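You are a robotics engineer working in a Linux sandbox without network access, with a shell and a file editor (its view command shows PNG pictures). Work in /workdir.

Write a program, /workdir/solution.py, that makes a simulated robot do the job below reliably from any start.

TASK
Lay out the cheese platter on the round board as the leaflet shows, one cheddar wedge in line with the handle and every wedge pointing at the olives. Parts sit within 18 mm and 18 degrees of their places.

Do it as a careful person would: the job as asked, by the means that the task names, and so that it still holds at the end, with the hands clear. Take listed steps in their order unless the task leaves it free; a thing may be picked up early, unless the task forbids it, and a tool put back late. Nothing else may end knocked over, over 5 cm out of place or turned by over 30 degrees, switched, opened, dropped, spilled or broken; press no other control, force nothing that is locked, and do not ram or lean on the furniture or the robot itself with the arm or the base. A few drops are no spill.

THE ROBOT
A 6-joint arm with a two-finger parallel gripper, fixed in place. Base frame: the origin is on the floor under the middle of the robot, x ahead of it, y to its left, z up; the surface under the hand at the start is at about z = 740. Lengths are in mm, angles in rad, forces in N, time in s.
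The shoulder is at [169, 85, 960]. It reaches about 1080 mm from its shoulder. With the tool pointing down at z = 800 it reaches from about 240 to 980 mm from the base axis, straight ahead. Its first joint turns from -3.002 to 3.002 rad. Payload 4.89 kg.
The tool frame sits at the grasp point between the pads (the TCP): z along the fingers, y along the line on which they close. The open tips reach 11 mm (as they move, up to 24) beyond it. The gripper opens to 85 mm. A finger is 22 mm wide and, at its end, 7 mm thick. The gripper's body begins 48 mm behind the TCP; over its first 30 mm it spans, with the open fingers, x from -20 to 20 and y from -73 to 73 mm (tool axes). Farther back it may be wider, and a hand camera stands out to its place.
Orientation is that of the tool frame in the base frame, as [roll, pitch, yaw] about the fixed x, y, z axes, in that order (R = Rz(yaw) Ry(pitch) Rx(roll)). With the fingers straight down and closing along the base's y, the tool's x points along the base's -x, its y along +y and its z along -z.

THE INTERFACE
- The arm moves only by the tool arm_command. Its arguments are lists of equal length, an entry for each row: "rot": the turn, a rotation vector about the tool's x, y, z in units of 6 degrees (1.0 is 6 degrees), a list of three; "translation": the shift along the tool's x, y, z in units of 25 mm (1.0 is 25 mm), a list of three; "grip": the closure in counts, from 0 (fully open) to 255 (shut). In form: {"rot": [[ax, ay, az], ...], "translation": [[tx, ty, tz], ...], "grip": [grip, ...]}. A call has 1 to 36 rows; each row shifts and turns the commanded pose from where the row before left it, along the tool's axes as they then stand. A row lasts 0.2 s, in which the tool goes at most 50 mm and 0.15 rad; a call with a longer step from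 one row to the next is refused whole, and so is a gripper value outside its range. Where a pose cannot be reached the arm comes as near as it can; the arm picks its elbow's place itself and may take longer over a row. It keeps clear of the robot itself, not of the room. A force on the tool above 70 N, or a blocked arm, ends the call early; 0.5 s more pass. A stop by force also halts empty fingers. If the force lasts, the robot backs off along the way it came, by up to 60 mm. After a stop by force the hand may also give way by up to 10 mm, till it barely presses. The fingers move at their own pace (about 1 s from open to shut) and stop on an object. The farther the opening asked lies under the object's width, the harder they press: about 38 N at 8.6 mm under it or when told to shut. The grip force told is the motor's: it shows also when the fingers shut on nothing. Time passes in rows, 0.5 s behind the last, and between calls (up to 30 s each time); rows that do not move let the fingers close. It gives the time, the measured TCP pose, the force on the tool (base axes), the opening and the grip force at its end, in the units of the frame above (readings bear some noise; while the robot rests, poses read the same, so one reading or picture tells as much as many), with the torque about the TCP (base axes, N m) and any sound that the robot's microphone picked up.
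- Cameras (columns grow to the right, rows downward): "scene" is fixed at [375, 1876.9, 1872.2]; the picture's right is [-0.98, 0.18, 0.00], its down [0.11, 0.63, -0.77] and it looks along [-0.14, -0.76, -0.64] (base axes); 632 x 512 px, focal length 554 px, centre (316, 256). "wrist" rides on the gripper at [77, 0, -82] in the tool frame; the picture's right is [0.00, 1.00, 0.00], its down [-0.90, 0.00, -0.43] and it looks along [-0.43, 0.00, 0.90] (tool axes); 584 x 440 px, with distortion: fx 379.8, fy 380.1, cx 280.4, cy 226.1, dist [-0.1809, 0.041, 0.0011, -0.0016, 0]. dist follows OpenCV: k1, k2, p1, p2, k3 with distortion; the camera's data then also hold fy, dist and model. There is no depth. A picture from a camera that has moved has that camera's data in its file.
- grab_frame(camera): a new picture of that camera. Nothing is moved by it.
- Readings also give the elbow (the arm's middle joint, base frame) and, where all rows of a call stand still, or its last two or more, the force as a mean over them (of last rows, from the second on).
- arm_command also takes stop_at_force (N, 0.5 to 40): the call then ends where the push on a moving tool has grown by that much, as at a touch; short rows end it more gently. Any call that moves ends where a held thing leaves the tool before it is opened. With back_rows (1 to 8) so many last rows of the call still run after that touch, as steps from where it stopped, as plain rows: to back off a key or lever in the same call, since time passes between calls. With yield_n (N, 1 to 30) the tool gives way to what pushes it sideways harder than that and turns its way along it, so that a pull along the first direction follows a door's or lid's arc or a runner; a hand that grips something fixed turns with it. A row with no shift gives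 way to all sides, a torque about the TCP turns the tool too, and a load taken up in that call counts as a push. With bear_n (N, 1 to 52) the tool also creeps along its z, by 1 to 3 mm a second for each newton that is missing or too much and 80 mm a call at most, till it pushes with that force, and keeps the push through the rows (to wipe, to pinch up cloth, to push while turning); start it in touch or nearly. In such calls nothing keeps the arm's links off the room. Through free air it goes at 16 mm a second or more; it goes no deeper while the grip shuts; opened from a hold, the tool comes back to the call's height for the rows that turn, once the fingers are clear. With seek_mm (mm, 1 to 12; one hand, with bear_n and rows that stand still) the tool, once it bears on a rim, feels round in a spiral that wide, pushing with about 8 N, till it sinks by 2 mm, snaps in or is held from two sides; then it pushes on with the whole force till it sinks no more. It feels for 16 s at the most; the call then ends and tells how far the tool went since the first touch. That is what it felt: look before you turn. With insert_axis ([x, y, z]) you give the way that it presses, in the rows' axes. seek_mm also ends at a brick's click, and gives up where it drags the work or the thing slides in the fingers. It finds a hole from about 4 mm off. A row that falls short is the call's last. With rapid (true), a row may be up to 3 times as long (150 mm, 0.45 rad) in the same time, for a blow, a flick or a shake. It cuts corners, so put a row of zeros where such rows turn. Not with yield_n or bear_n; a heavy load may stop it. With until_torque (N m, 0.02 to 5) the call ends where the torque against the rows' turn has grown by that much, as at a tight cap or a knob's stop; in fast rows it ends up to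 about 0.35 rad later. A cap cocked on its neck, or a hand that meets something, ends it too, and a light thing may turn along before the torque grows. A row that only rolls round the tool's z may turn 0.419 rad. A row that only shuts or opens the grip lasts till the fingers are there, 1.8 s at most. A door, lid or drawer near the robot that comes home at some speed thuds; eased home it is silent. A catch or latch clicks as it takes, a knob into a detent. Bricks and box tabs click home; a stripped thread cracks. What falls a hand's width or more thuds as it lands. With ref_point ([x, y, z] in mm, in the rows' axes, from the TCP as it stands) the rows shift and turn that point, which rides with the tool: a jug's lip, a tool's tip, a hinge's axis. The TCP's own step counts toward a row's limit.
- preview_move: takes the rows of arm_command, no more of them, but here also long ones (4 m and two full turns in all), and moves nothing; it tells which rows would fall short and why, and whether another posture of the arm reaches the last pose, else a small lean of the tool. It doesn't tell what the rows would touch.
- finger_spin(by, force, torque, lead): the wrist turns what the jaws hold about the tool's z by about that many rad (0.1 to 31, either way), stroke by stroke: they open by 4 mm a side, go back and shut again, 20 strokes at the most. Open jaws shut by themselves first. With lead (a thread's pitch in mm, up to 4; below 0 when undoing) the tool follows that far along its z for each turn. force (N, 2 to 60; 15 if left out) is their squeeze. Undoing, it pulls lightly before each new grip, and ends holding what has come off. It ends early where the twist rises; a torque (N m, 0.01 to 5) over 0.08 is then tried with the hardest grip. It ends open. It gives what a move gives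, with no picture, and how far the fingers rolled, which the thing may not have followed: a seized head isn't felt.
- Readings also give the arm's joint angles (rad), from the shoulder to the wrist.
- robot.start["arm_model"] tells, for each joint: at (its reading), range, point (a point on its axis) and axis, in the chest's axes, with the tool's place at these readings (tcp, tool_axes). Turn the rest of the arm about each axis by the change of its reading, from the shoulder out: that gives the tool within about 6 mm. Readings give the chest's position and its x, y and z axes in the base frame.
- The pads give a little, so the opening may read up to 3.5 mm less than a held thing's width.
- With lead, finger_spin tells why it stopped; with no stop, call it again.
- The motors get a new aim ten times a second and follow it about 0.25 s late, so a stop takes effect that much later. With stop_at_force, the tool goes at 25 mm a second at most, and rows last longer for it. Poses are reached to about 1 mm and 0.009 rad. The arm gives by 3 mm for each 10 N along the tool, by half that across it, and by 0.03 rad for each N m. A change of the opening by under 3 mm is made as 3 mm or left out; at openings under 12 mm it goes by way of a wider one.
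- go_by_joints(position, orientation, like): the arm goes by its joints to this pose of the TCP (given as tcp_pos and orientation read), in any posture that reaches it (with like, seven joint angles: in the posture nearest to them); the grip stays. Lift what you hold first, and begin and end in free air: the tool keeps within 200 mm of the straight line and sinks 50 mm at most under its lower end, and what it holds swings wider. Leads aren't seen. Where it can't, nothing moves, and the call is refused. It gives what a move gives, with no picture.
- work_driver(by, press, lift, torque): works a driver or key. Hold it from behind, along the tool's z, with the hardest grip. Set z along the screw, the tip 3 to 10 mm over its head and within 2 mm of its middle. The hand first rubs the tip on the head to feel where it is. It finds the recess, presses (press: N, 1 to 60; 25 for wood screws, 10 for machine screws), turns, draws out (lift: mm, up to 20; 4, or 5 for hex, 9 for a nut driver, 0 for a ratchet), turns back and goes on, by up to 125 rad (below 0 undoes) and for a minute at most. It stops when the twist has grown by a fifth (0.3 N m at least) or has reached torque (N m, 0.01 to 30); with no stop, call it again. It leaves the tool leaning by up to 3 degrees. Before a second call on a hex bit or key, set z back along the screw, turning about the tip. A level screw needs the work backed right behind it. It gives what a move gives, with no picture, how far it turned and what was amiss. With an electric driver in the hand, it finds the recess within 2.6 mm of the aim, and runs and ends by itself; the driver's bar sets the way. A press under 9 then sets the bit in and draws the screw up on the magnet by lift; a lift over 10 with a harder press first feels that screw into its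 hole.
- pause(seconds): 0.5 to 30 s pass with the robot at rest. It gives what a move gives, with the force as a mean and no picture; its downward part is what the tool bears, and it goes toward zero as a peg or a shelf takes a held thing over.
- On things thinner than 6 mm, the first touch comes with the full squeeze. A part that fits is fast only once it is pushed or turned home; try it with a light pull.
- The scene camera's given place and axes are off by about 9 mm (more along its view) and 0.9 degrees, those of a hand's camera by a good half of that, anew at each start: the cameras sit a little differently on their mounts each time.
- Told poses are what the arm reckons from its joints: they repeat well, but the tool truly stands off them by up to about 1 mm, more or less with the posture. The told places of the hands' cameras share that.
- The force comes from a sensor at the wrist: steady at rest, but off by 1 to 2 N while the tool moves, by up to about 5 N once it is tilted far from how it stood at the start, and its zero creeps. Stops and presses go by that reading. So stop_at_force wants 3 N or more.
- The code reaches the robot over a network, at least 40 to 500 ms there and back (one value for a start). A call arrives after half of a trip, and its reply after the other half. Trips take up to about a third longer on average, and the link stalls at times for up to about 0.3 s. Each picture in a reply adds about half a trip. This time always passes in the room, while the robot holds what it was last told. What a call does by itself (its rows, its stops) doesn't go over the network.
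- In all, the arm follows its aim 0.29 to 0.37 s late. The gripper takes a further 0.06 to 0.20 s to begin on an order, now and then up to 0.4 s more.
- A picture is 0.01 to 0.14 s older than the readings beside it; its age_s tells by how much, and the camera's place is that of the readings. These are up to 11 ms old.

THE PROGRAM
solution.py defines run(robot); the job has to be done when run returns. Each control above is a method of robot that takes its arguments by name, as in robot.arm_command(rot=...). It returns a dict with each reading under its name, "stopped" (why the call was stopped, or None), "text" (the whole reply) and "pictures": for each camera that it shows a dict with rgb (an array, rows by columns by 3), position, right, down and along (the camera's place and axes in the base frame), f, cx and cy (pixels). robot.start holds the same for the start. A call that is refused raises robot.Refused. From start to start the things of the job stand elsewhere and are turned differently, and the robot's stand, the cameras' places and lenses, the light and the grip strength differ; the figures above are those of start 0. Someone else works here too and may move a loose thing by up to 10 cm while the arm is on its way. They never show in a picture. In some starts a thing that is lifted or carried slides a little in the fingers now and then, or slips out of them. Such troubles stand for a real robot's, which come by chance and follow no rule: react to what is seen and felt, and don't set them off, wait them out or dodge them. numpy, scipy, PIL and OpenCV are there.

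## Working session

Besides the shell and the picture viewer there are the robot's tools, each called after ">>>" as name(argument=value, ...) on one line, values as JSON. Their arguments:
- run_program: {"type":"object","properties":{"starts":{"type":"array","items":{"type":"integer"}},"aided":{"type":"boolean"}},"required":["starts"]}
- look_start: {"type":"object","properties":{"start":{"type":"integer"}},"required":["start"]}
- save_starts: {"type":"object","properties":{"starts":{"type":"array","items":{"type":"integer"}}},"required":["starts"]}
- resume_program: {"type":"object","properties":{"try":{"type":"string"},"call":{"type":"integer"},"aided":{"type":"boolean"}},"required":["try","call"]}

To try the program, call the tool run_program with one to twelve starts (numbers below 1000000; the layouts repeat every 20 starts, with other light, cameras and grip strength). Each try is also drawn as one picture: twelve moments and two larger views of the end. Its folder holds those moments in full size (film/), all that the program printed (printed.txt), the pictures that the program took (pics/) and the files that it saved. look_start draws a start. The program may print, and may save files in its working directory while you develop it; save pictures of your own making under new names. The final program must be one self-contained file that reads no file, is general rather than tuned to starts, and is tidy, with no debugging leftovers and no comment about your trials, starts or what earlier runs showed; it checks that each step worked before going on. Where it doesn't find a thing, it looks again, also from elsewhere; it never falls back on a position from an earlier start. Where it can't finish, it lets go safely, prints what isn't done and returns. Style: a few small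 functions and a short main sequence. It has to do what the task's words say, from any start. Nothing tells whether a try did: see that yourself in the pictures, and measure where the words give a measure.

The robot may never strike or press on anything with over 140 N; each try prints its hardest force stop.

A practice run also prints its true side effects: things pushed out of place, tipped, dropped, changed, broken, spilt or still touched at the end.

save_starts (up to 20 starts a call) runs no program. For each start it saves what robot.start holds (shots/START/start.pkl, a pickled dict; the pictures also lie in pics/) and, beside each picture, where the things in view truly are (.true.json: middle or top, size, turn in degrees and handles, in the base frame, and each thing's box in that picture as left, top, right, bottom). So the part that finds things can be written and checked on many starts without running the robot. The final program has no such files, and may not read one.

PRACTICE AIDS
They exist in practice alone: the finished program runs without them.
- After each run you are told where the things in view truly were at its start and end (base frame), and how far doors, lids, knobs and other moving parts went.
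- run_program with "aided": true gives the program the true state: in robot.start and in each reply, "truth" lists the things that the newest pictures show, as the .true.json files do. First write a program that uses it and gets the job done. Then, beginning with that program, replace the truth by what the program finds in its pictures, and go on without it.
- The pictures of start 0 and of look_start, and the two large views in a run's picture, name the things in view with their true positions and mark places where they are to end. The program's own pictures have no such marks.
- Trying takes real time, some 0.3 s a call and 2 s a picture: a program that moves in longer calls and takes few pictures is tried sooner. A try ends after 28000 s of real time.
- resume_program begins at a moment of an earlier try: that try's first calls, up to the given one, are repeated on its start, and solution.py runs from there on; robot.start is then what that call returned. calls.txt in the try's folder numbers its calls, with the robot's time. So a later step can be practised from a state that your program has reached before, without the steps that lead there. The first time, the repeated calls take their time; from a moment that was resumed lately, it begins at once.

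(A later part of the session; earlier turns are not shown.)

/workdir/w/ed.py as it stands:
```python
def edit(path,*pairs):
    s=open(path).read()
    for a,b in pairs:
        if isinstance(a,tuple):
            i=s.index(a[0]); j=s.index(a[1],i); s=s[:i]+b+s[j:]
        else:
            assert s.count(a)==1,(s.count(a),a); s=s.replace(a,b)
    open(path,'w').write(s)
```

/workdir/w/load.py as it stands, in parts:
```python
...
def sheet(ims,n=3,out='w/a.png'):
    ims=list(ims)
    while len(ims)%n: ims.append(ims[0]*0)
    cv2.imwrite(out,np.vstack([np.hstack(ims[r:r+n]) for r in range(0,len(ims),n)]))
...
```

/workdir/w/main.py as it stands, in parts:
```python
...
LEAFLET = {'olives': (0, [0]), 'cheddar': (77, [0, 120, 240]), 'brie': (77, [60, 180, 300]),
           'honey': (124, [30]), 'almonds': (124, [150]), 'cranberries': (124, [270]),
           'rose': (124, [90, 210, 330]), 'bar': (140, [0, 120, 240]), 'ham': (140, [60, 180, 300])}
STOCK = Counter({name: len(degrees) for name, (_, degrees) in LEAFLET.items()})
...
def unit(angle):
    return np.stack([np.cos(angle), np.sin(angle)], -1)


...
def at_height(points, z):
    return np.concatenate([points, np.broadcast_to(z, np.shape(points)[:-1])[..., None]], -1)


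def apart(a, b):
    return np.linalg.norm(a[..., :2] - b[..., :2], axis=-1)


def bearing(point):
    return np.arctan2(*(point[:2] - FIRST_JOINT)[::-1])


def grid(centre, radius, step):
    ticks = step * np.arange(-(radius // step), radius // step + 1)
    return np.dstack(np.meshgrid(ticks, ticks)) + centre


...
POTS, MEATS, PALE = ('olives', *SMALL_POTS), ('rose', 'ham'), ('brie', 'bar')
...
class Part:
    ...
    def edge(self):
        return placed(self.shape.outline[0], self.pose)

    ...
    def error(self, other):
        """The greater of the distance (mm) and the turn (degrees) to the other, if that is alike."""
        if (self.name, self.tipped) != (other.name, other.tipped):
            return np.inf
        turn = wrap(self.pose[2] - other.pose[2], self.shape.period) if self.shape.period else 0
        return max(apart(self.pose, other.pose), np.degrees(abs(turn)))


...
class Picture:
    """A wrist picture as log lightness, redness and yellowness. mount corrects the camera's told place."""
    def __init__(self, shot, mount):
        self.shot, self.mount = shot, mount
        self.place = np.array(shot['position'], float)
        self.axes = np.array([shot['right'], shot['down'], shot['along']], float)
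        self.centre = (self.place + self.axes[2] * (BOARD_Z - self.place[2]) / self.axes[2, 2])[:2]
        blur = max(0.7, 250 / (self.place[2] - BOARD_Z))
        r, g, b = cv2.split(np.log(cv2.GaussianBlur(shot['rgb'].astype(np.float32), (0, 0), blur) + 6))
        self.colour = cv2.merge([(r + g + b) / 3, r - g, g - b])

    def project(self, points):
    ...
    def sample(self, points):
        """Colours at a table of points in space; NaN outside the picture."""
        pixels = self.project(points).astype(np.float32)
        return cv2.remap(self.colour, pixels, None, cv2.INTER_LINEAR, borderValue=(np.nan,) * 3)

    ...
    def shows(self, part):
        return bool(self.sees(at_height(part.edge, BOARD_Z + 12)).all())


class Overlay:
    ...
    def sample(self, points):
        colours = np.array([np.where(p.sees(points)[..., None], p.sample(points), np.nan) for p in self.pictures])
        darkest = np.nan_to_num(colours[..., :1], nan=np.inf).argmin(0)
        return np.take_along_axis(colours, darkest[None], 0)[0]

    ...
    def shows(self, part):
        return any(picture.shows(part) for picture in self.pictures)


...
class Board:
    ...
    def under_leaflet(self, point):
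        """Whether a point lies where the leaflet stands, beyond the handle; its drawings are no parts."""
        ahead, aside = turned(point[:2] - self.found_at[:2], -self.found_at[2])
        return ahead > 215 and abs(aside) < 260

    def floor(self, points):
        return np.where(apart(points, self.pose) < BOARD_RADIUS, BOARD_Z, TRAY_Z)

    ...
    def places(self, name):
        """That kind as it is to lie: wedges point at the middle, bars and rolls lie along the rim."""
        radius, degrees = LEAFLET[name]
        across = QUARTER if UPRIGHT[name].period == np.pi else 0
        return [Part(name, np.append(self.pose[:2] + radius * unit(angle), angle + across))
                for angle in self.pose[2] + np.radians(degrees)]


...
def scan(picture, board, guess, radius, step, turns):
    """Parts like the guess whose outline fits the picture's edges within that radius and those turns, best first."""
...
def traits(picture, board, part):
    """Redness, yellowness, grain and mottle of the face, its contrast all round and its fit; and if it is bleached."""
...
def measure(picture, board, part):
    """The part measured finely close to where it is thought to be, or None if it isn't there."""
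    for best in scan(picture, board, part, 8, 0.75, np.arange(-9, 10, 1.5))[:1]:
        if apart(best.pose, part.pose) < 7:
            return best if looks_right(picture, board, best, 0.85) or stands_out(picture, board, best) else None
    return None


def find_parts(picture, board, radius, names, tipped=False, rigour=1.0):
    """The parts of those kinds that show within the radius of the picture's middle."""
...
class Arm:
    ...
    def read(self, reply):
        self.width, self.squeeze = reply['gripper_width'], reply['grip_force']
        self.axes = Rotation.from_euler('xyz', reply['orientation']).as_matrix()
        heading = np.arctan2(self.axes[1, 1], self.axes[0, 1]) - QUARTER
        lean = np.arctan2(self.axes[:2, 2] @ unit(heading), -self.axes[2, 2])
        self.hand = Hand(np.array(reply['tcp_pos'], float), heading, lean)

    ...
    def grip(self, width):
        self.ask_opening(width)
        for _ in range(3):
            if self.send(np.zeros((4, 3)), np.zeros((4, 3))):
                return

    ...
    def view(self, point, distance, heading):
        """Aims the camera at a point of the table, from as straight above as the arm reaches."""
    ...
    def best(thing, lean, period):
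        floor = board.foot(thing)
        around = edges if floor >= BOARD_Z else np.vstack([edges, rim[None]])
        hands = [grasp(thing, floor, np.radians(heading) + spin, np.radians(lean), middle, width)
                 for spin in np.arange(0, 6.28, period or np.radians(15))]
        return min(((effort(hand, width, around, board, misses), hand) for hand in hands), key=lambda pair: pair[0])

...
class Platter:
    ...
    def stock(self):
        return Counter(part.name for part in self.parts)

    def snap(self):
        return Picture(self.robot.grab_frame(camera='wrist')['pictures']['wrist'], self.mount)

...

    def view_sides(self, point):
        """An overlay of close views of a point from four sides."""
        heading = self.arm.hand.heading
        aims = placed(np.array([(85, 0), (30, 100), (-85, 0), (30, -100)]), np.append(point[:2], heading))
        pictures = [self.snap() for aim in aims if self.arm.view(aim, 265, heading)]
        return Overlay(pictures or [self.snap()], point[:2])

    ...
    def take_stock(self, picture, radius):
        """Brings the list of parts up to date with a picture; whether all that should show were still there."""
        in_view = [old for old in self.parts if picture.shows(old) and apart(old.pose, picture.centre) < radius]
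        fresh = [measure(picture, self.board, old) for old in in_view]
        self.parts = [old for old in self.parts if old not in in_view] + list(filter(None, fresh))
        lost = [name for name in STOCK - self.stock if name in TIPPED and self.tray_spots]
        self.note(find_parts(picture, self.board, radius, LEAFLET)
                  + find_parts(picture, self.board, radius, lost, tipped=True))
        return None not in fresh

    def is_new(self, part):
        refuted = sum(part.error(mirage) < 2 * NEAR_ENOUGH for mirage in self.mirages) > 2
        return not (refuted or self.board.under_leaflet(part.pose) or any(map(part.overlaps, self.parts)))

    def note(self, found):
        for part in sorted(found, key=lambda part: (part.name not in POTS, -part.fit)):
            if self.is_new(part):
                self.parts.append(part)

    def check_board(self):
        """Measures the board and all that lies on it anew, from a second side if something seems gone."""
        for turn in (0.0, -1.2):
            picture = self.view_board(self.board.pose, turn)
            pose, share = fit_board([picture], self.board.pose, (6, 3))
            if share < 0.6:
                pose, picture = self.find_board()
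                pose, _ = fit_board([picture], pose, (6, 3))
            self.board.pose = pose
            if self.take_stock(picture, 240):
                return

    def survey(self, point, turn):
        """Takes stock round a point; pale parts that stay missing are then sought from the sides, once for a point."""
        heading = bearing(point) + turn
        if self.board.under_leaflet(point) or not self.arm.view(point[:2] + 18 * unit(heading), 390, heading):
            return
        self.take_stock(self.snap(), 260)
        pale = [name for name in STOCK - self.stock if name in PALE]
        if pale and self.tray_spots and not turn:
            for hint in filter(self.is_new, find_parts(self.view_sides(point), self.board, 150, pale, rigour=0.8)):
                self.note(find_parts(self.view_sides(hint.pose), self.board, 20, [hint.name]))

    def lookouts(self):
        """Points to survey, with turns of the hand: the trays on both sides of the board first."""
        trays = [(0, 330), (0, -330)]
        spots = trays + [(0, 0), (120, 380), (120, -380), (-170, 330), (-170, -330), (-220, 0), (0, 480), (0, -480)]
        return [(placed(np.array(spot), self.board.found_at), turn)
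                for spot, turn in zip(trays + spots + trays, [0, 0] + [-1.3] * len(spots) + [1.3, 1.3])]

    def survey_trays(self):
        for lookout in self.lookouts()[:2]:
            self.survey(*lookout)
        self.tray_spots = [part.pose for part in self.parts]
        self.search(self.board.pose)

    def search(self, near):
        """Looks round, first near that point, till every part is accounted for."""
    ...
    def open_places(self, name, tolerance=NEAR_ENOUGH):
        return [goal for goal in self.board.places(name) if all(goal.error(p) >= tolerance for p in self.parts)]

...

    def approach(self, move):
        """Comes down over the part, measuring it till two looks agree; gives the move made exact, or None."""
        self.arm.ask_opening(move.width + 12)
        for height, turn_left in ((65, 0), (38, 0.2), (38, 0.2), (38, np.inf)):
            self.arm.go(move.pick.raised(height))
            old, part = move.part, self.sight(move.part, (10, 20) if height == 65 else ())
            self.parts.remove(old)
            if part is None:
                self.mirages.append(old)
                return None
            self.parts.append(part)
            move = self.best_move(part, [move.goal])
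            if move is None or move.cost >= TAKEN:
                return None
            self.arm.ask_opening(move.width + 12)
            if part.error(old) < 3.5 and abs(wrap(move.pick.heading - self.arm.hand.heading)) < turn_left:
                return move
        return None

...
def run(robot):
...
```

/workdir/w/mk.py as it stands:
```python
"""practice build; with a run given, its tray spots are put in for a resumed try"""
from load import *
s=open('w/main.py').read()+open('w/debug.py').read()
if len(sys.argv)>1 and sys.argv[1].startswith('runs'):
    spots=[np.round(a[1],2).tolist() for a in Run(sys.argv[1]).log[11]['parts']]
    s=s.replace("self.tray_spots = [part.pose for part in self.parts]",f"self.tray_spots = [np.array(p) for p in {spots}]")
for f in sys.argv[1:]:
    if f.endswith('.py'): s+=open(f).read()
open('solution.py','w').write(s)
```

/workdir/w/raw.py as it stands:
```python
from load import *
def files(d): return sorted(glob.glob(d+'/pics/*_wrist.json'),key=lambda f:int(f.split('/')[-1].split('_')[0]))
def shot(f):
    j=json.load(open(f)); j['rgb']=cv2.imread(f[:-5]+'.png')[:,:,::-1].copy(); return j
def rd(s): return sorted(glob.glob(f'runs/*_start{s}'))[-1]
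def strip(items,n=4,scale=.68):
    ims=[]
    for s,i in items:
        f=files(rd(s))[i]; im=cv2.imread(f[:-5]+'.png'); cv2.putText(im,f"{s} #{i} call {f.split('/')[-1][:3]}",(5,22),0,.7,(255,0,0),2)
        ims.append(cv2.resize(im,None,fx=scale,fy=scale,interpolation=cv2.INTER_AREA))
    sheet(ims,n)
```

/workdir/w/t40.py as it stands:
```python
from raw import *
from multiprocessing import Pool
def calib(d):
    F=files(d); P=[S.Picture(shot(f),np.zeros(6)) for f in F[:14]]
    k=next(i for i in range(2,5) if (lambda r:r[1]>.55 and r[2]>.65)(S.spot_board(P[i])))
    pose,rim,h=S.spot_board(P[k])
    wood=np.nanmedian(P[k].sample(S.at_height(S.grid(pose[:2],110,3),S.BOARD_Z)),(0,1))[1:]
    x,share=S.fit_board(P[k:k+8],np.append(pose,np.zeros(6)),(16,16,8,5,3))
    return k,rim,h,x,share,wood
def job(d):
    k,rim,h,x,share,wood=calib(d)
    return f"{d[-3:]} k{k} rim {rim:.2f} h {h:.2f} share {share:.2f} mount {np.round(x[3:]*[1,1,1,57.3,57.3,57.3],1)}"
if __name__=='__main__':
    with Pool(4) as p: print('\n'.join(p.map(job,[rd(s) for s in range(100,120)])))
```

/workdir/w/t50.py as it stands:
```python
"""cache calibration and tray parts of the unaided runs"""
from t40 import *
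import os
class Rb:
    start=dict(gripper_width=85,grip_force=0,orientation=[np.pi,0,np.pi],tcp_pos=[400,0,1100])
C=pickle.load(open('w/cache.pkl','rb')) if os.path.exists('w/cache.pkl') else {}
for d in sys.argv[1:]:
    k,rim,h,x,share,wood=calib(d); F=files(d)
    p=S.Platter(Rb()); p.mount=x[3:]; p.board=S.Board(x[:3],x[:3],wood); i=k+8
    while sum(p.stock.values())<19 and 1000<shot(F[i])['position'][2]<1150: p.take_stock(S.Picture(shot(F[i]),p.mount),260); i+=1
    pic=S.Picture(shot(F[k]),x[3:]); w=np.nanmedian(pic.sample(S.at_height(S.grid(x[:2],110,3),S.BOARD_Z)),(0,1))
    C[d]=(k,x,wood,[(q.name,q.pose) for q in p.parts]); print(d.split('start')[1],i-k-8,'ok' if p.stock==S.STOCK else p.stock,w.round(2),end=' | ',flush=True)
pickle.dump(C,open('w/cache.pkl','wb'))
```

```bash
cd /workdir; export OMP_NUM_THREADS=1 OPENBLAS_NUM_THREADS=1; cat > w/replay.py <<'E'
"""runs the program on a try's recorded pictures, with a perfect arm, till they part ways"""
from t40 import *
from scipy.spatial.transform import Rotation as Ro
np.set_printoptions(precision=2,suppress=True,linewidth=200)
class Rb:
    Refused=KeyError
    def __init__(s,d):
        s.F=files(d); s.i=0; j=shot(s.F[0]); s.pose(j); s.start=s.reply(85); s.w=85
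    def pose(s,j):
        r,dn,al=(np.array(j[k]) for k in ('right','down','along')); T=np.array([[0,1,0],[-.903,0,-.43],[-.43,0,.903]])
        s.R=Ro.from_matrix(np.array([r,dn,al]).T@T).as_matrix(); s.p=np.array(j['position'])-s.R@[77,0,-82]
    def reply(s,w): return dict(gripper_width=w,grip_force=20,orientation=Ro.from_matrix(s.R).as_euler('xyz'),tcp_pos=s.p,stopped=None)
    def arm_command(s,rot,translation,grip,**k):
        for a,t in zip(rot,translation): s.p=s.p+s.R@np.array(t)*25; s.R=s.R@Ro.from_rotvec(np.radians(np.array(a)*6)).as_matrix()
        return s.reply(85-grip[-1]/3)
    def grab_frame(s,camera):
        s.i+=1
        if s.i>=len(s.F): raise EOFError
        j=shot(s.F[s.i])
        if np.linalg.norm(s.p+s.R@[77,0,-82]-j['position'])>25: print('parts ways at',s.i); raise EOFError
        return dict(pictures=dict(wrist=j))
def hook(name,say):
    f=getattr(S.Platter,name)
    def g(s,*a):
        r=f(s,*a); t=say(s,r,*a)
        if t: print(' ',s.robot.i,name,t)
        return r
    setattr(S.Platter,name,g)
diff=lambda s:str({n:s.stock[n]-S.STOCK[n] for n in S.LEAFLET if s.stock[n]!=S.STOCK[n]})+str([(p.name,p.pose[:2].round().tolist()) for p in s.parts if p.tipped] or '')
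hook('survey',lambda s,r,p,t:s.tray_spots and f'{p[:2].round()} {t} {diff(s)}')
hook('view_sides',lambda s,r,p:f'{p[:2].round()} {len(r.pictures)}')
hook('check_board',lambda s,r:(s.stock!=S.STOCK and diff(s)) or [(p.name,round(e,1)) for p in s.parts if s.board.floor(p.pose)==S.BOARD_Z and (e:=min(p.error(g) for g in s.board.places(p.name)))>=8])
hook('approach',lambda s,r,m:r is None and f'lost {m.part.name} {m.part.pose[:2].round()}')
if __name__=='__main__':
  for s in sys.argv[1:]:
    print(s)
    try: S.run(Rb(rd(s)))
    except EOFError: pass
E
python w/replay.py 330 335 307 385 2>&1 | cut -c1-150
```

```text
330
  16 view_sides [ 679. -183.] 4
  16 survey [ 679. -183.] 0 {'brie': -2}
  17 survey [ 679. -183.] -1.3 {'brie': -2}
  18 survey [ 679. -183.] 1.3 {'brie': -2}
  19 survey [ 679. -183.] -1.3 {'brie': -2}
  20 survey [523. -28.] -1.3 {'brie': -2}
  25 view_sides [ 446. -417.] 4
  29 view_sides [ 483. -340.] 4
  33 view_sides [ 559. -463.] 4
  37 view_sides [ 496. -349.] 4
  41 view_sides [ 367. -491.] 4
  41 survey [ 446. -417.] 0 {'brie': -2}
  42 survey [ 446. -417.] -1.3 {'brie': -2}
  43 survey [ 446. -417.] 1.3 {'brie': -2}
  48 view_sides [912.  50.] 4
  52 view_sides [945. 124.] 4
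  56 view_sides [1016.   91.] 4
  60 view_sides [830.  -6.] 4
  60 survey [912.  50.] 0 {'brie': 2}
  61 survey [912.  50.] -1.3 {}
parts ways at 83
335
  16 view_sides [ 644. -148.] 4
  16 survey [ 644. -148.] 0 {'brie': -2}
  17 survey [ 644. -148.] -1.3 {'brie': -2}
  18 survey [ 644. -148.] 1.3 {'brie': -2}
  19 survey [ 644. -148.] -1.3 {'brie': -2}
  20 survey [488.   7.] -1.3 {'brie': -2}
  21 survey [877.  85.] 0 {}
The platter is laid out.
307
  32 view_sides [875.  96.] 4
  32 approach lost brie [875.  96.]
  33 check_board {'brie': -1}
  34 survey [912. 209.] 0 {}
The platter is laid out.
385
  16 view_sides [ 484. -521.] 4
  16 approach lost olives [ 484. -521.]
  17 check_board {'olives': -1}
  18 survey [ 429. -627.] 0 {}
The platter is laid out.
```

```bash
cd /workdir; export OMP_NUM_THREADS=1 OPENBLAS_NUM_THREADS=1; cat > w/t66.py <<'E'
from replay import *
ims=[]
def crop(pic,c,z,r=145,tag='',q=None):
    cells=S.grid(np.array(c[:2],float),r,r/145); col=pic.sample(S.at_height(cells,z)); Lg,rg,gb=np.moveaxis(col,-1,0)
    g=Lg-(rg-gb)/3; im=np.nan_to_num(np.exp(np.dstack([g-gb,g,g+rg]))-6).clip(0,255).astype(np.uint8)[:289,:289].copy(); cv2.putText(im,tag,(5,22),0,.6,(255,0,0),2); ims.append(im)
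    for p in q.edge[::2] if q else (): cv2.circle(im,tuple(np.rint((p-cells[0,0])/r*145).astype(int).tolist()),0,(255,0,0),-1)
fp=S.find_parts
def g(pic,b,r,names,tipped=False,rigour=1.):
    out=fp(pic,b,r,names,tipped,rigour)
    if 43<R.i<62 and rigour==1:
        for q in out:
            if q.name=='brie': print('   ',R.i,type(pic).__name__,q.tipped,q.pose.round(1),S.traits(pic,b,q)); crop(pic,q.pose,766.,70,str(R.i),q)
    return out
S.find_parts=g; R=Rb(rd(330))
import io,contextlib
o=io.StringIO()
with contextlib.redirect_stdout(o):
    try: S.run(R)
    except EOFError: pass
print('\n'.join(l for l in o.getvalue().split('\n') if l.startswith('    ')))
for i in (80,81,82,83,84): im=cv2.imread(R.F[i][:-5]+'.png'); im=cv2.resize(im[:,72:512],(289,289),interpolation=cv2.INTER_AREA); cv2.putText(im,f'pic {i}',(5,22),0,.6,(255,0,0),2); ims.append(im)
sheet(ims[-15:],5)
E
python w/t66.py | cut -c1-170
```

```text
    44 Picture False [851.5   8.6   5.6] (array([-0.29, -0.22,  0.  ,  0.01,  0.04,  0.62]), np.True_)
    44 Picture False [898.3  65.9   5.6] (array([-0.32, -0.26,  0.  ,  0.01,  0.02,  0.6 ]), np.True_)
    44 Picture True [779.5  66.6   5.6] (array([-0.22,  0.01,  0.01,  0.05,  0.28,  0.53]), np.True_)
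    52 Overlay False [945.2 123.2   5.7] (array([-0.28, -0.24,  0.  ,  0.01,  0.06,  0.64]), np.True_)
    56 Overlay False [1000.    97.2    2.7] (array([-0.34, -0.27,  0.01,  0.02,  0.04,  0.48]), np.False_)
    60 Overlay False [830.5  -5.8   2.2] (array([-0.33, -0.26,  0.01,  0.01,  0.02,  0.5 ]), np.False_)
    61 Picture False [945.4 123.7   5.7] (array([-0.29, -0.25,  0.  ,  0.01,  0.03,  0.68]), np.True_)
    61 Picture False [898.6  65.7   5.6] (array([-0.27, -0.23,  0.  ,  0.01,  0.06,  0.67]), np.True_)
    61 Picture False [852.6   8.5   5.6] (array([-0.25, -0.22,  0.  ,  0.01,  0.07,  0.69]), np.False_)
```

View /workdir/w/a.png

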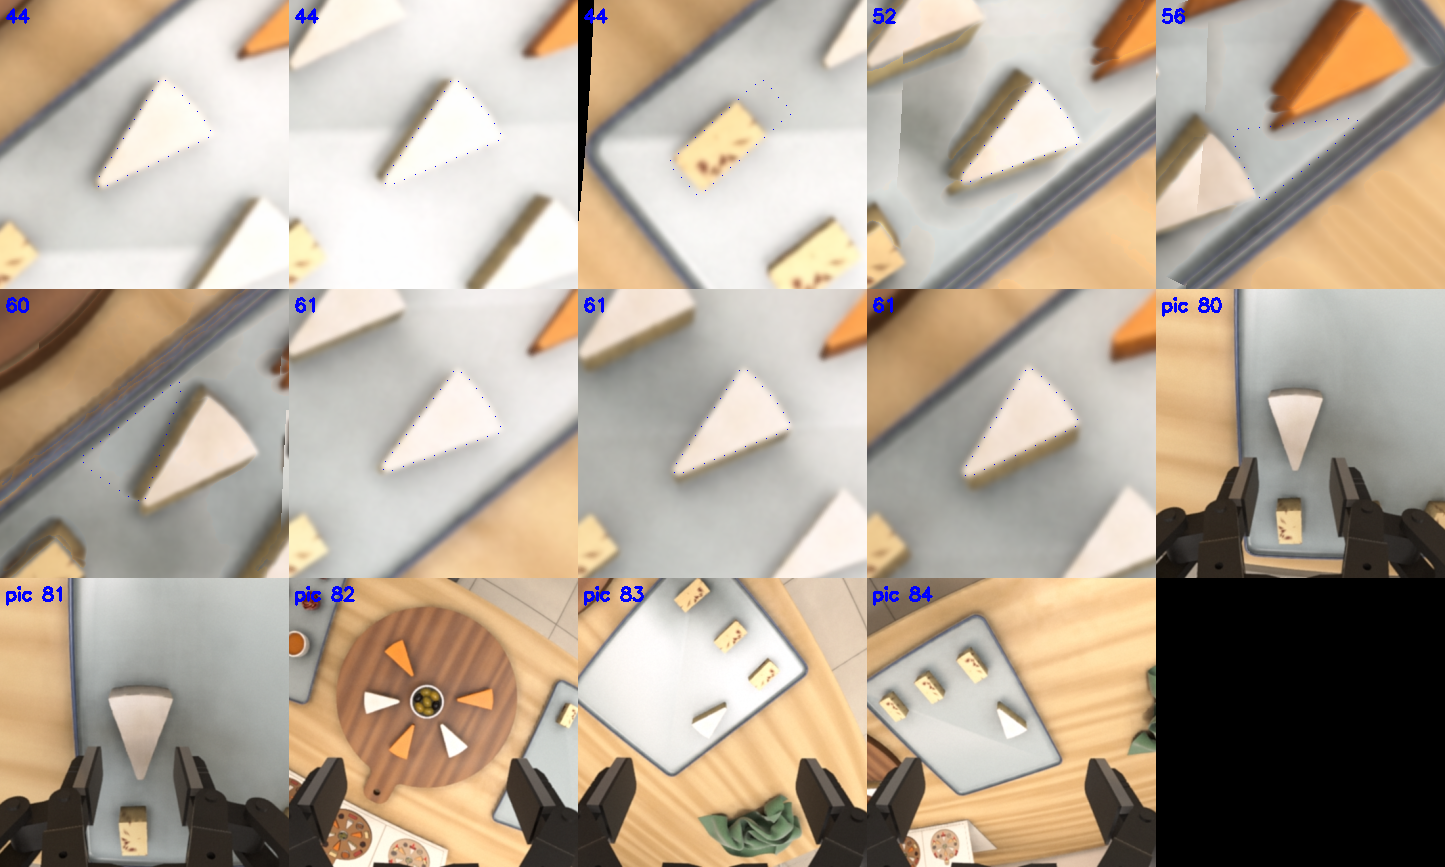

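```bash
cd /workdir; export OMP_NUM_THREADS=1 OPENBLAS_NUM_THREADS=1; cat > w/t67.py <<'E'
from t40 import *
d=rd(330); k,rim,h,x,share,wood=calib(d); F=files(d); b=S.Board(x[:3],x[:3],wood)
for i in (80,81,83,84,85,86):
    pic=S.Picture(shot(F[i]),x[3:]); r=S.scan(pic,b,S.Part('brie',np.array([945,123,5.7])),40,2.,np.arange(-60,61,7.5))[:1]
    m=r and S.scan(pic,b,r[0],8,.75,np.arange(-9,10,1.5))[0]
    print(i,F[i].split('/')[-1],pic.place.round(),m and (m.pose*[1,1,57.3],m.fit,S.traits(pic,b,m)[0]))
a,c=(int(F[i].split('/')[-1][:3]) for i in (81,82))
print(open(d+'/calls.txt').read().split('\n')[a-1:c+1])
E
python w/t67.py | cut -c1-420
```

```text
80 248_wrist.json [1008.   78.  917.] (array([945.75, 123.  , 323.61]), np.float32(0.60428256), array([-0.228, -0.189,  0.004,  0.017,  0.139,  0.604]))
81 250_wrist.json [1008.   79.  889.] (array([945.75, 123.  , 323.61]), np.float32(0.6058231), array([-0.221, -0.184,  0.004,  0.012,  0.144,  0.606]))
83 262_wrist.json [ 769.  100. 1092.] (array([952.25, 118.5 , 325.11]), np.float32(0.6159035), array([-0.321, -0.271,  0.001,  0.01 ,  0.02 ,  0.616]))
84 265_wrist.json [ 853.  338. 1053.] (array([953.  , 119.  , 325.11]), np.float32(0.6779899), array([-0.322, -0.268,  0.001,  0.009,  0.042,  0.678]))
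85 267_wrist.json [1016.   74.  917.] (array([953.75, 118.25, 325.11]), np.float32(0.597716), array([-0.229, -0.189,  0.005,  0.016,  0.139,  0.598]))
86 269_wrist.json [1017.   74.  890.] (array([953.  , 118.25, 325.11]), np.float32(0.6012906), array([-0.221, -0.184,  0.004,  0.01 ,  0.143,  0.601]))
['250 566.9 s arm_command', '251 570.8 s arm_command', '252 571.2 s grab_frame', '253 578.6 s arm_command', '254 579.0 s grab_frame', '255 580.5 s arm_command', '256 580.8 s grab_frame', '257 582.3 s arm_command', '258 585.4 s arm_command', '259 588.3 s arm_command', '260 590.0 s arm_command', '261 596.4 s arm_command']
```

```bash
cd /workdir; export OMP_NUM_THREADS=1 OPENBLAS_NUM_THREADS=1; cp w/main.py w/main_v8.py; cat > w/e65.py <<'E'
import sys; sys.path.insert(0,'w')
from ed import edit
edit('w/main.py',
(('''    def survey(self, point, turn):''','''    def lookouts'''),
'''    def survey(self, point, turn):
        heading = bearing(point) + turn
        if not self.board.under_leaflet(point) and self.arm.view(point[:2] + 18 * unit(heading), 390, heading):
            self.take_stock(self.snap(), 260)

    def seek_in_glare(self, point):
        """Looks from the sides for pale parts that are missing, and then more closely at each hint of one."""
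        names = [name for name in STOCK - self.stock if name in PALE]
        hints = find_parts(self.view_sides(point), self.board, 150, names, rigour=0.8) if names else []
        for hint in sorted(hints, key=lambda hint: -hint.fit):
            if hint.name in STOCK - self.stock and self.is_new(hint):
                self.note(find_parts(self.view_sides(hint.pose), self.board, 20, [hint.name]))

'''),
('''            self.survey(*lookout)
        self.searched_out = self.stock
''','''            self.survey(*lookout)
        for point in [tray for tray, _ in self.lookouts()[:2]] + [near]:
            self.seek_in_glare(point)
        self.searched_out = self.stock
'''),
('''    def is_new(self, part):
''','''    def is_new(self, part):
        """Whether a found part is neither known already, nor a drawing, nor what has often turned out a mirage."""
'''))
E
python w/e65.py; awk 'length>120' w/main.py; python w/mk.py
```

```text
(no output)
```

>>> run_program(starts=[120919,330])

```text
start 120919: the program ran to its end; ended at 1800 s after 611 calls; force stops 0; side effects: none; picture: runs/057_start120919/film.png
truly, at the start (base frame, mm): round board middle [594.0, -169.0, 748.0], turned -135.0 degrees; small olive bowl middle [416.0, -449.0, 761.0], turned -126.0 degrees; thick cheddar wedge middle [933.0, 105.0, 754.0], turned -31.0 degrees; thick brie wedge middle [849.0, 156.0, 755.0], turned -28.0 degrees; cranberry cheese bar middle [767.0, 205.0, 753.0], turned -116.0 degrees; ham roll middle [283.0, -261.0, 753.0], turned -129.0 degrees; honey pot middle [410.0, -354.0, 758.0], turned -126.0 degrees; salami rose middle [343.0, -305.0, 756.0], turned -126.0 degrees; thick cheddar wedge middle [894.0, 42.0, 754.0], turned -27.0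 degrees; thick brie wedge middle [811.0, 93.0, 755.0], turned -31.0 degrees; cranberry cheese bar middle [729.0, 142.0, 753.0], turned -120.0 degrees; ham roll middle [240.0, -321.0, 753.0], turned -126.0 degrees; almond pot middle [357.0, -406.0, 758.0], turned -126.0 degrees; salami rose middle [299.0, -364.0, 756.0], turned -76.0 degrees; thick cheddar wedge middle [856.0, -21.0, 754.0], turned -23.0 degrees; thick brie wedge middle [772.0, 29.0, 755.0], turned -34.0 degrees
truly, at the end (base frame, mm): round board middle [594.0, -169.0, 748.0], turned -135.0 degrees; small olive bowl middle [573.0, -151.0, 773.0], turned -96.0 degrees; thick cheddar wedge middle [497.0, -170.0, 766.0], turned -165.0 degrees; thick brie wedge middle [517.0, -95.0, 767.0], turned 135.0 degrees; cranberry cheese bar middle [438.0, -185.0, 765.0], turned -165.0 degrees; ham roll middle [474.0, -51.0, 765.0], turned -45.0 degrees; honey pot middle [691.0, -183.0, 770.0], turned -50.0 degrees; salami rose middle [452.0, -117.0, 768.0], turned -173.0 degrees; thick cheddar wedge middle [592.0, -74.0, 766.0], turned 75.0 degrees; thick brie wedge middle [553.0, -225.0, 767.0], turned -105.0 degrees; cranberry cheese bar middle [672.0, -249.0, 765.0], turned -45.0 degrees; ham roll middle [536.0, -286.0, 765.0], turned -105.0 degrees; almond pot middle [539.0, -30.0, 770.0], turned -37.0 degrees; salami rose middle [604.0, -270.0, 768.0], turned 14.0 degrees; thick cheddar wedge middle [628.0, -205.0, 766.0], turned -46.0 degrees; thick brie wedge middle [646.0, -129.0, 767.0], turned 15.0 degrees
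The platter is laid out.
 320.4 #51 CHECK oli1 che3 bri3 hon1 alm1 cra0 ros3 bar1 ham3 worst ('olives', 1.4)
 733.9 #101 CHECK oli1 che3 bri3 hon1 alm1 cra1 ros3 bar1 ham3 worst ('brie', 3.1)
 889.8 #121 CHECK oli1 che3 bri4 hon1 alm1 cra1 ros3 bar3 ham3 worst ('brie', 3.3)
1153.4 #157 CHECK oli1 che3 bri3 hon0 alm1 cra1 ros3 bar1 ham3 worst ('brie', 2.9)
1541.2 #196 CHECK oli1 che3 bri3 hon0 alm1 cra1 ros3 bar3 ham3 worst ('rose', 3.1) 5 events
time 1799.6 cpu 526 pics 227 worst [('ham', 3.2), ('brie', 3.0), ('rose', 2.8)]

start 330: the program ran to its end; ended at 839 s after 343 calls; force stops 0; side effects: none; picture: runs/057_start330/film.png
truly, at the start (base frame, mm): round board middle [700.0, -205.0, 748.0], turned -135.0 degrees; small olive bowl middle [520.0, -477.0, 761.0], turned -125.0 degrees; thick cheddar wedge middle [1022.0, 60.0, 754.0], turned -39.0 degrees; thick brie wedge middle [946.0, 122.0, 755.0], turned -36.0 degrees; cranberry cheese bar middle [872.0, 182.0, 753.0], turned -124.0 degrees; ham roll middle [385.0, -291.0, 753.0], turned -128.0 degrees; honey pot middle [513.0, -382.0, 758.0], turned -125.0 degrees; salami rose middle [445.0, -334.0, 756.0], turned -125.0 degrees; thick cheddar wedge middle [975.0, 3.0, 754.0], turned -35.0 degrees; thick brie wedge middle [899.0, 64.0, 755.0], turned -39.0 degrees; cranberry cheese bar middle [826.0, 124.0, 753.0], turned -128.0 degrees; ham roll middle [342.0, -351.0, 753.0], turned -125.0 degrees; almond pot middle [460.0, -435.0, 758.0], turned -125.0 degrees; salami rose middle [402.0, -394.0, 756.0], turned -75.0 degrees; thick cheddar wedge middle [929.0, -55.0, 754.0], turned -31.0 degrees; thick brie wedge middle [853.0, 7.0, 755.0], turned -42.0 degrees
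truly, at the end (base frame, mm): round board middle [700.0, -205.0, 748.0], turned -135.0 degrees; small olive bowl middle [680.0, -183.0, 773.0], turned -95.0 degrees; thick cheddar wedge middle [599.0, -204.0, 766.0], turned -165.0 degrees; thick brie wedge middle [624.0, -128.0, 767.0], turned 136.0 degrees; cranberry cheese bar middle [542.0, -219.0, 765.0], turned -165.0 degrees; ham roll middle [581.0, -85.0, 765.0], turned -45.0 degrees; honey pot middle [798.0, -217.0, 770.0], turned -139.0 degrees; salami rose middle [559.0, -151.0, 768.0], turned -162.0 degrees; thick cheddar wedge middle [700.0, -107.0, 766.0], turned 75.0 degrees; thick brie wedge middle [659.0, -258.0, 767.0], turned -105.0 degrees; cranberry cheese bar middle [715.0, -47.0, 765.0], turned 75.0 degrees; ham roll middle [642.0, -320.0, 765.0], turned -105.0 degrees; almond pot middle [647.0, -64.0, 770.0], turned -50.0 degrees; salami rose middle [711.0, -303.0, 768.0], turned -15.0 degrees; thick cheddar wedge middle [734.0, -239.0, 766.0], turned -44.0 degrees; thick brie wedge middle [754.0, -163.0, 767.0], turned 14.0 degrees
The platter is laid out.
 284.2 #38 LOST at hover brie [852.1   7.8   5.6]
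 287.3 #39 CHECK oli1 che3 bri2 hon1 alm1 cra1 ros3 bar3 ham3 worst ('cheddar', 5.4)
 382.8 #48 CARRY False [209.9 188.4  27.5] 22.8 0.1
 390.9 #49 CHECK oli1 che3 bri2 hon1 alm1 cra1 ros3 bar3 ham3 worst ('cheddar', 5.3) 4 events
time 838.4 cpu 119 pics 91 worst [('cheddar', 6.1), ('cheddar', 3.0), ('brie', 2.9)]
```

```bash
cd /workdir; cp w/main.py solution.py; export OMP_NUM_THREADS=1 OPENBLAS_NUM_THREADS=1; cat > w/t68.py <<'E'
from t40 import *
np.set_printoptions(precision=2,suppress=True,linewidth=200)
d='runs/057_start120919'; L=pickle.load(open(d+'/log.pkl','rb')); F=files(d)[1:]
mount=L[-1]['mount']; pose,wood=L[-1]['board']; b=S.Board(pose,pose,wood); q=b.places('honey')[0]; ims=[]
for i in range(150,len(F)):
    pic=S.Picture(shot(F[i]),mount)
    if pic.place[2]<1000 or not pic.shows(q) or S.apart(q.pose,pic.centre)>240: continue
    ok=S.measure(pic,b,q)
    if not ok:
        for m in S.scan(pic,b,q,8,.75,[0])[:1]:
            t,bl=S.traits(pic,b,m); lo,hi=(m.looks+S.BLEACHED if bl else m.looks).T; print(i,(m.pose-q.pose)[:2],t,bl,np.flatnonzero((t<lo)|(t>hi)))
        u,v=pic.project(S.at_height(q.pose[:2],784.)).astype(int); ims.append(cv2.resize(cv2.getRectSubPix(pic.shot['rgb'][:,:,::-1].copy(),(70,70),(int(u),int(v))),(210,210)))
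sheet(ims[:6],6)
E
python w/t68.py
```

```text
Traceback (most recent call last):
  File "/workdir/w/t68.py", line 13, in <module>
    sheet(ims[:6],6)
    ~~~~~^^^^^^^^^^^
  File "/workdir/w/load.py", line 15, in sheet
    cv2.imwrite(out,np.vstack([np.hstack(ims[r:r+n]) for r in range(0,len(ims),n)]))
                    ~~~~~~~~~^^^^^^^^^^^^^^^^^^^^^^^^^^^^^^^^^^^^^^^^^^^^^^^^^^^^^^
ValueError: need at least one array to concatenate
```

View /workdir/w/a.png

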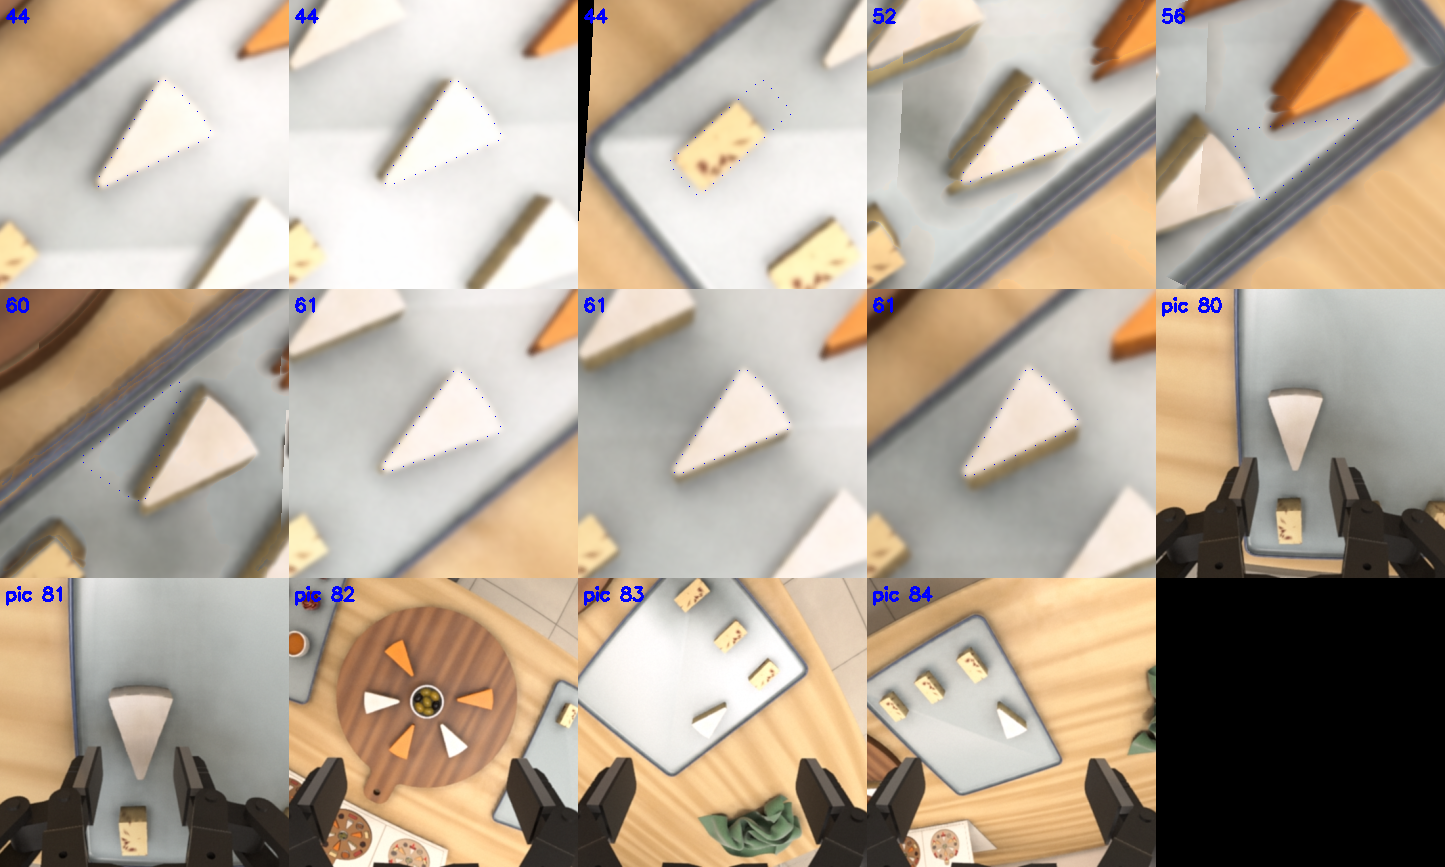

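```bash
cd /workdir; export OMP_NUM_THREADS=1 OPENBLAS_NUM_THREADS=1; cat > w/t68.py <<'E'
from t40 import *
np.set_printoptions(precision=2,suppress=True,linewidth=200)
d='runs/057_start120919'; L=pickle.load(open(d+'/log.pkl','rb')); F=files(d)[1:]
mount=L[-1]['mount']; pose,wood=L[-1]['board']; b=S.Board(pose,pose,wood)
H=lambda e:[p for n,p,t in e['parts'] if n=='honey']
for i in range(12,len(L)-1):
    a,c=H(L[i]),H(L[i+1])
    if len(a)!=len(c):
        print(i,L[i]['tag'],a,'->',c)
        pic=S.Picture(shot(F[i]),mount)
        if a and pic.place[2]>1000:
            for m in S.scan(pic,b,S.Part('honey',a[0]),8,.75,[0])[:1]:
                t,bl=S.traits(pic,b,m); lo,hi=(m.looks+S.BLEACHED if bl else m.looks).T; print('    ',m.pose[:2],t,bl,np.flatnonzero((t<lo)|(t>hi)))
E
python w/t68.py | cut -c1-140
```

```text
121 survey [array([ 690.48, -183.54,   -0.26])] -> []
     [ 688.98 -185.79] [-0.32 -0.31  0.    0.   -0.15  0.39] True [4 5]
197 survey [] -> [array([ 689.93, -183.72,    0.  ])]
```

```bash
cd /workdir; export OMP_NUM_THREADS=1 OPENBLAS_NUM_THREADS=1; cat > w/e66.py <<'E'
import sys; sys.path.insert(0,'w')
from ed import edit
edit('w/main.py',
('''        self.note(find_parts(picture, self.board, radius, LEAFLET)
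                  + find_parts(picture, self.board, radius, lost, tipped=True))
''','''        self.note(find_parts(picture, self.board, radius, LEAFLET)
                  + find_parts(picture, self.board, radius, lost, tipped=True))
        places = [goal for name in STOCK - self.stock for goal in self.open_places(name) if picture.shows(goal)]
        self.note(filter(None, (measure(picture, self.board, goal) for goal in places)))    # laid, then overlooked
'''))
E
python w/e66.py; awk 'length>120' w/main.py; cp w/main.py solution.py; python w/t50.py runs/056_* >/dev/null; cat > w/t69.py <<'E'
"""does any place of the bare board pass for a laid part?"""
from t40 import *
C=pickle.load(open('w/cache.pkl','rb')); n=0; best={}; hits=[]
for d,(k,x,wood,parts) in C.items():
    F=files(d); b=S.Board(x[:3],x[:3],wood)
    for i in (k,k+1,k+8):
        pic=S.Picture(shot(F[i]),x[3:])
        for name in S.LEAFLET:
            for g in b.places(name):
                if pic.shows(g):
                    n+=1; m=S.scan(pic,b,g,8,.75,np.arange(-9,10,1.5))[:1]
                    if m:
                        best[name]=max(best.get(name,0),round(float(m[0].fit),2))
                        if S.measure(pic,b,g): hits.append((d[-6:],i,name,S.traits(pic,b,m[0])))
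print(n,'empty places; best fits',best,'false',len(hits)); print(*hits[:8],sep='\n')
E
timeout 570 python w/t69.py
```

```text
1993 empty places; best fits {'ham': 0.28} false 0
```

```bash
cd /workdir; cp w/main.py w/main_v9.py; cmp w/main.py solution.py && md5sum solution.py
```

```text
1f0be5207cc47f910591dab06f4cb690  solution.py
```

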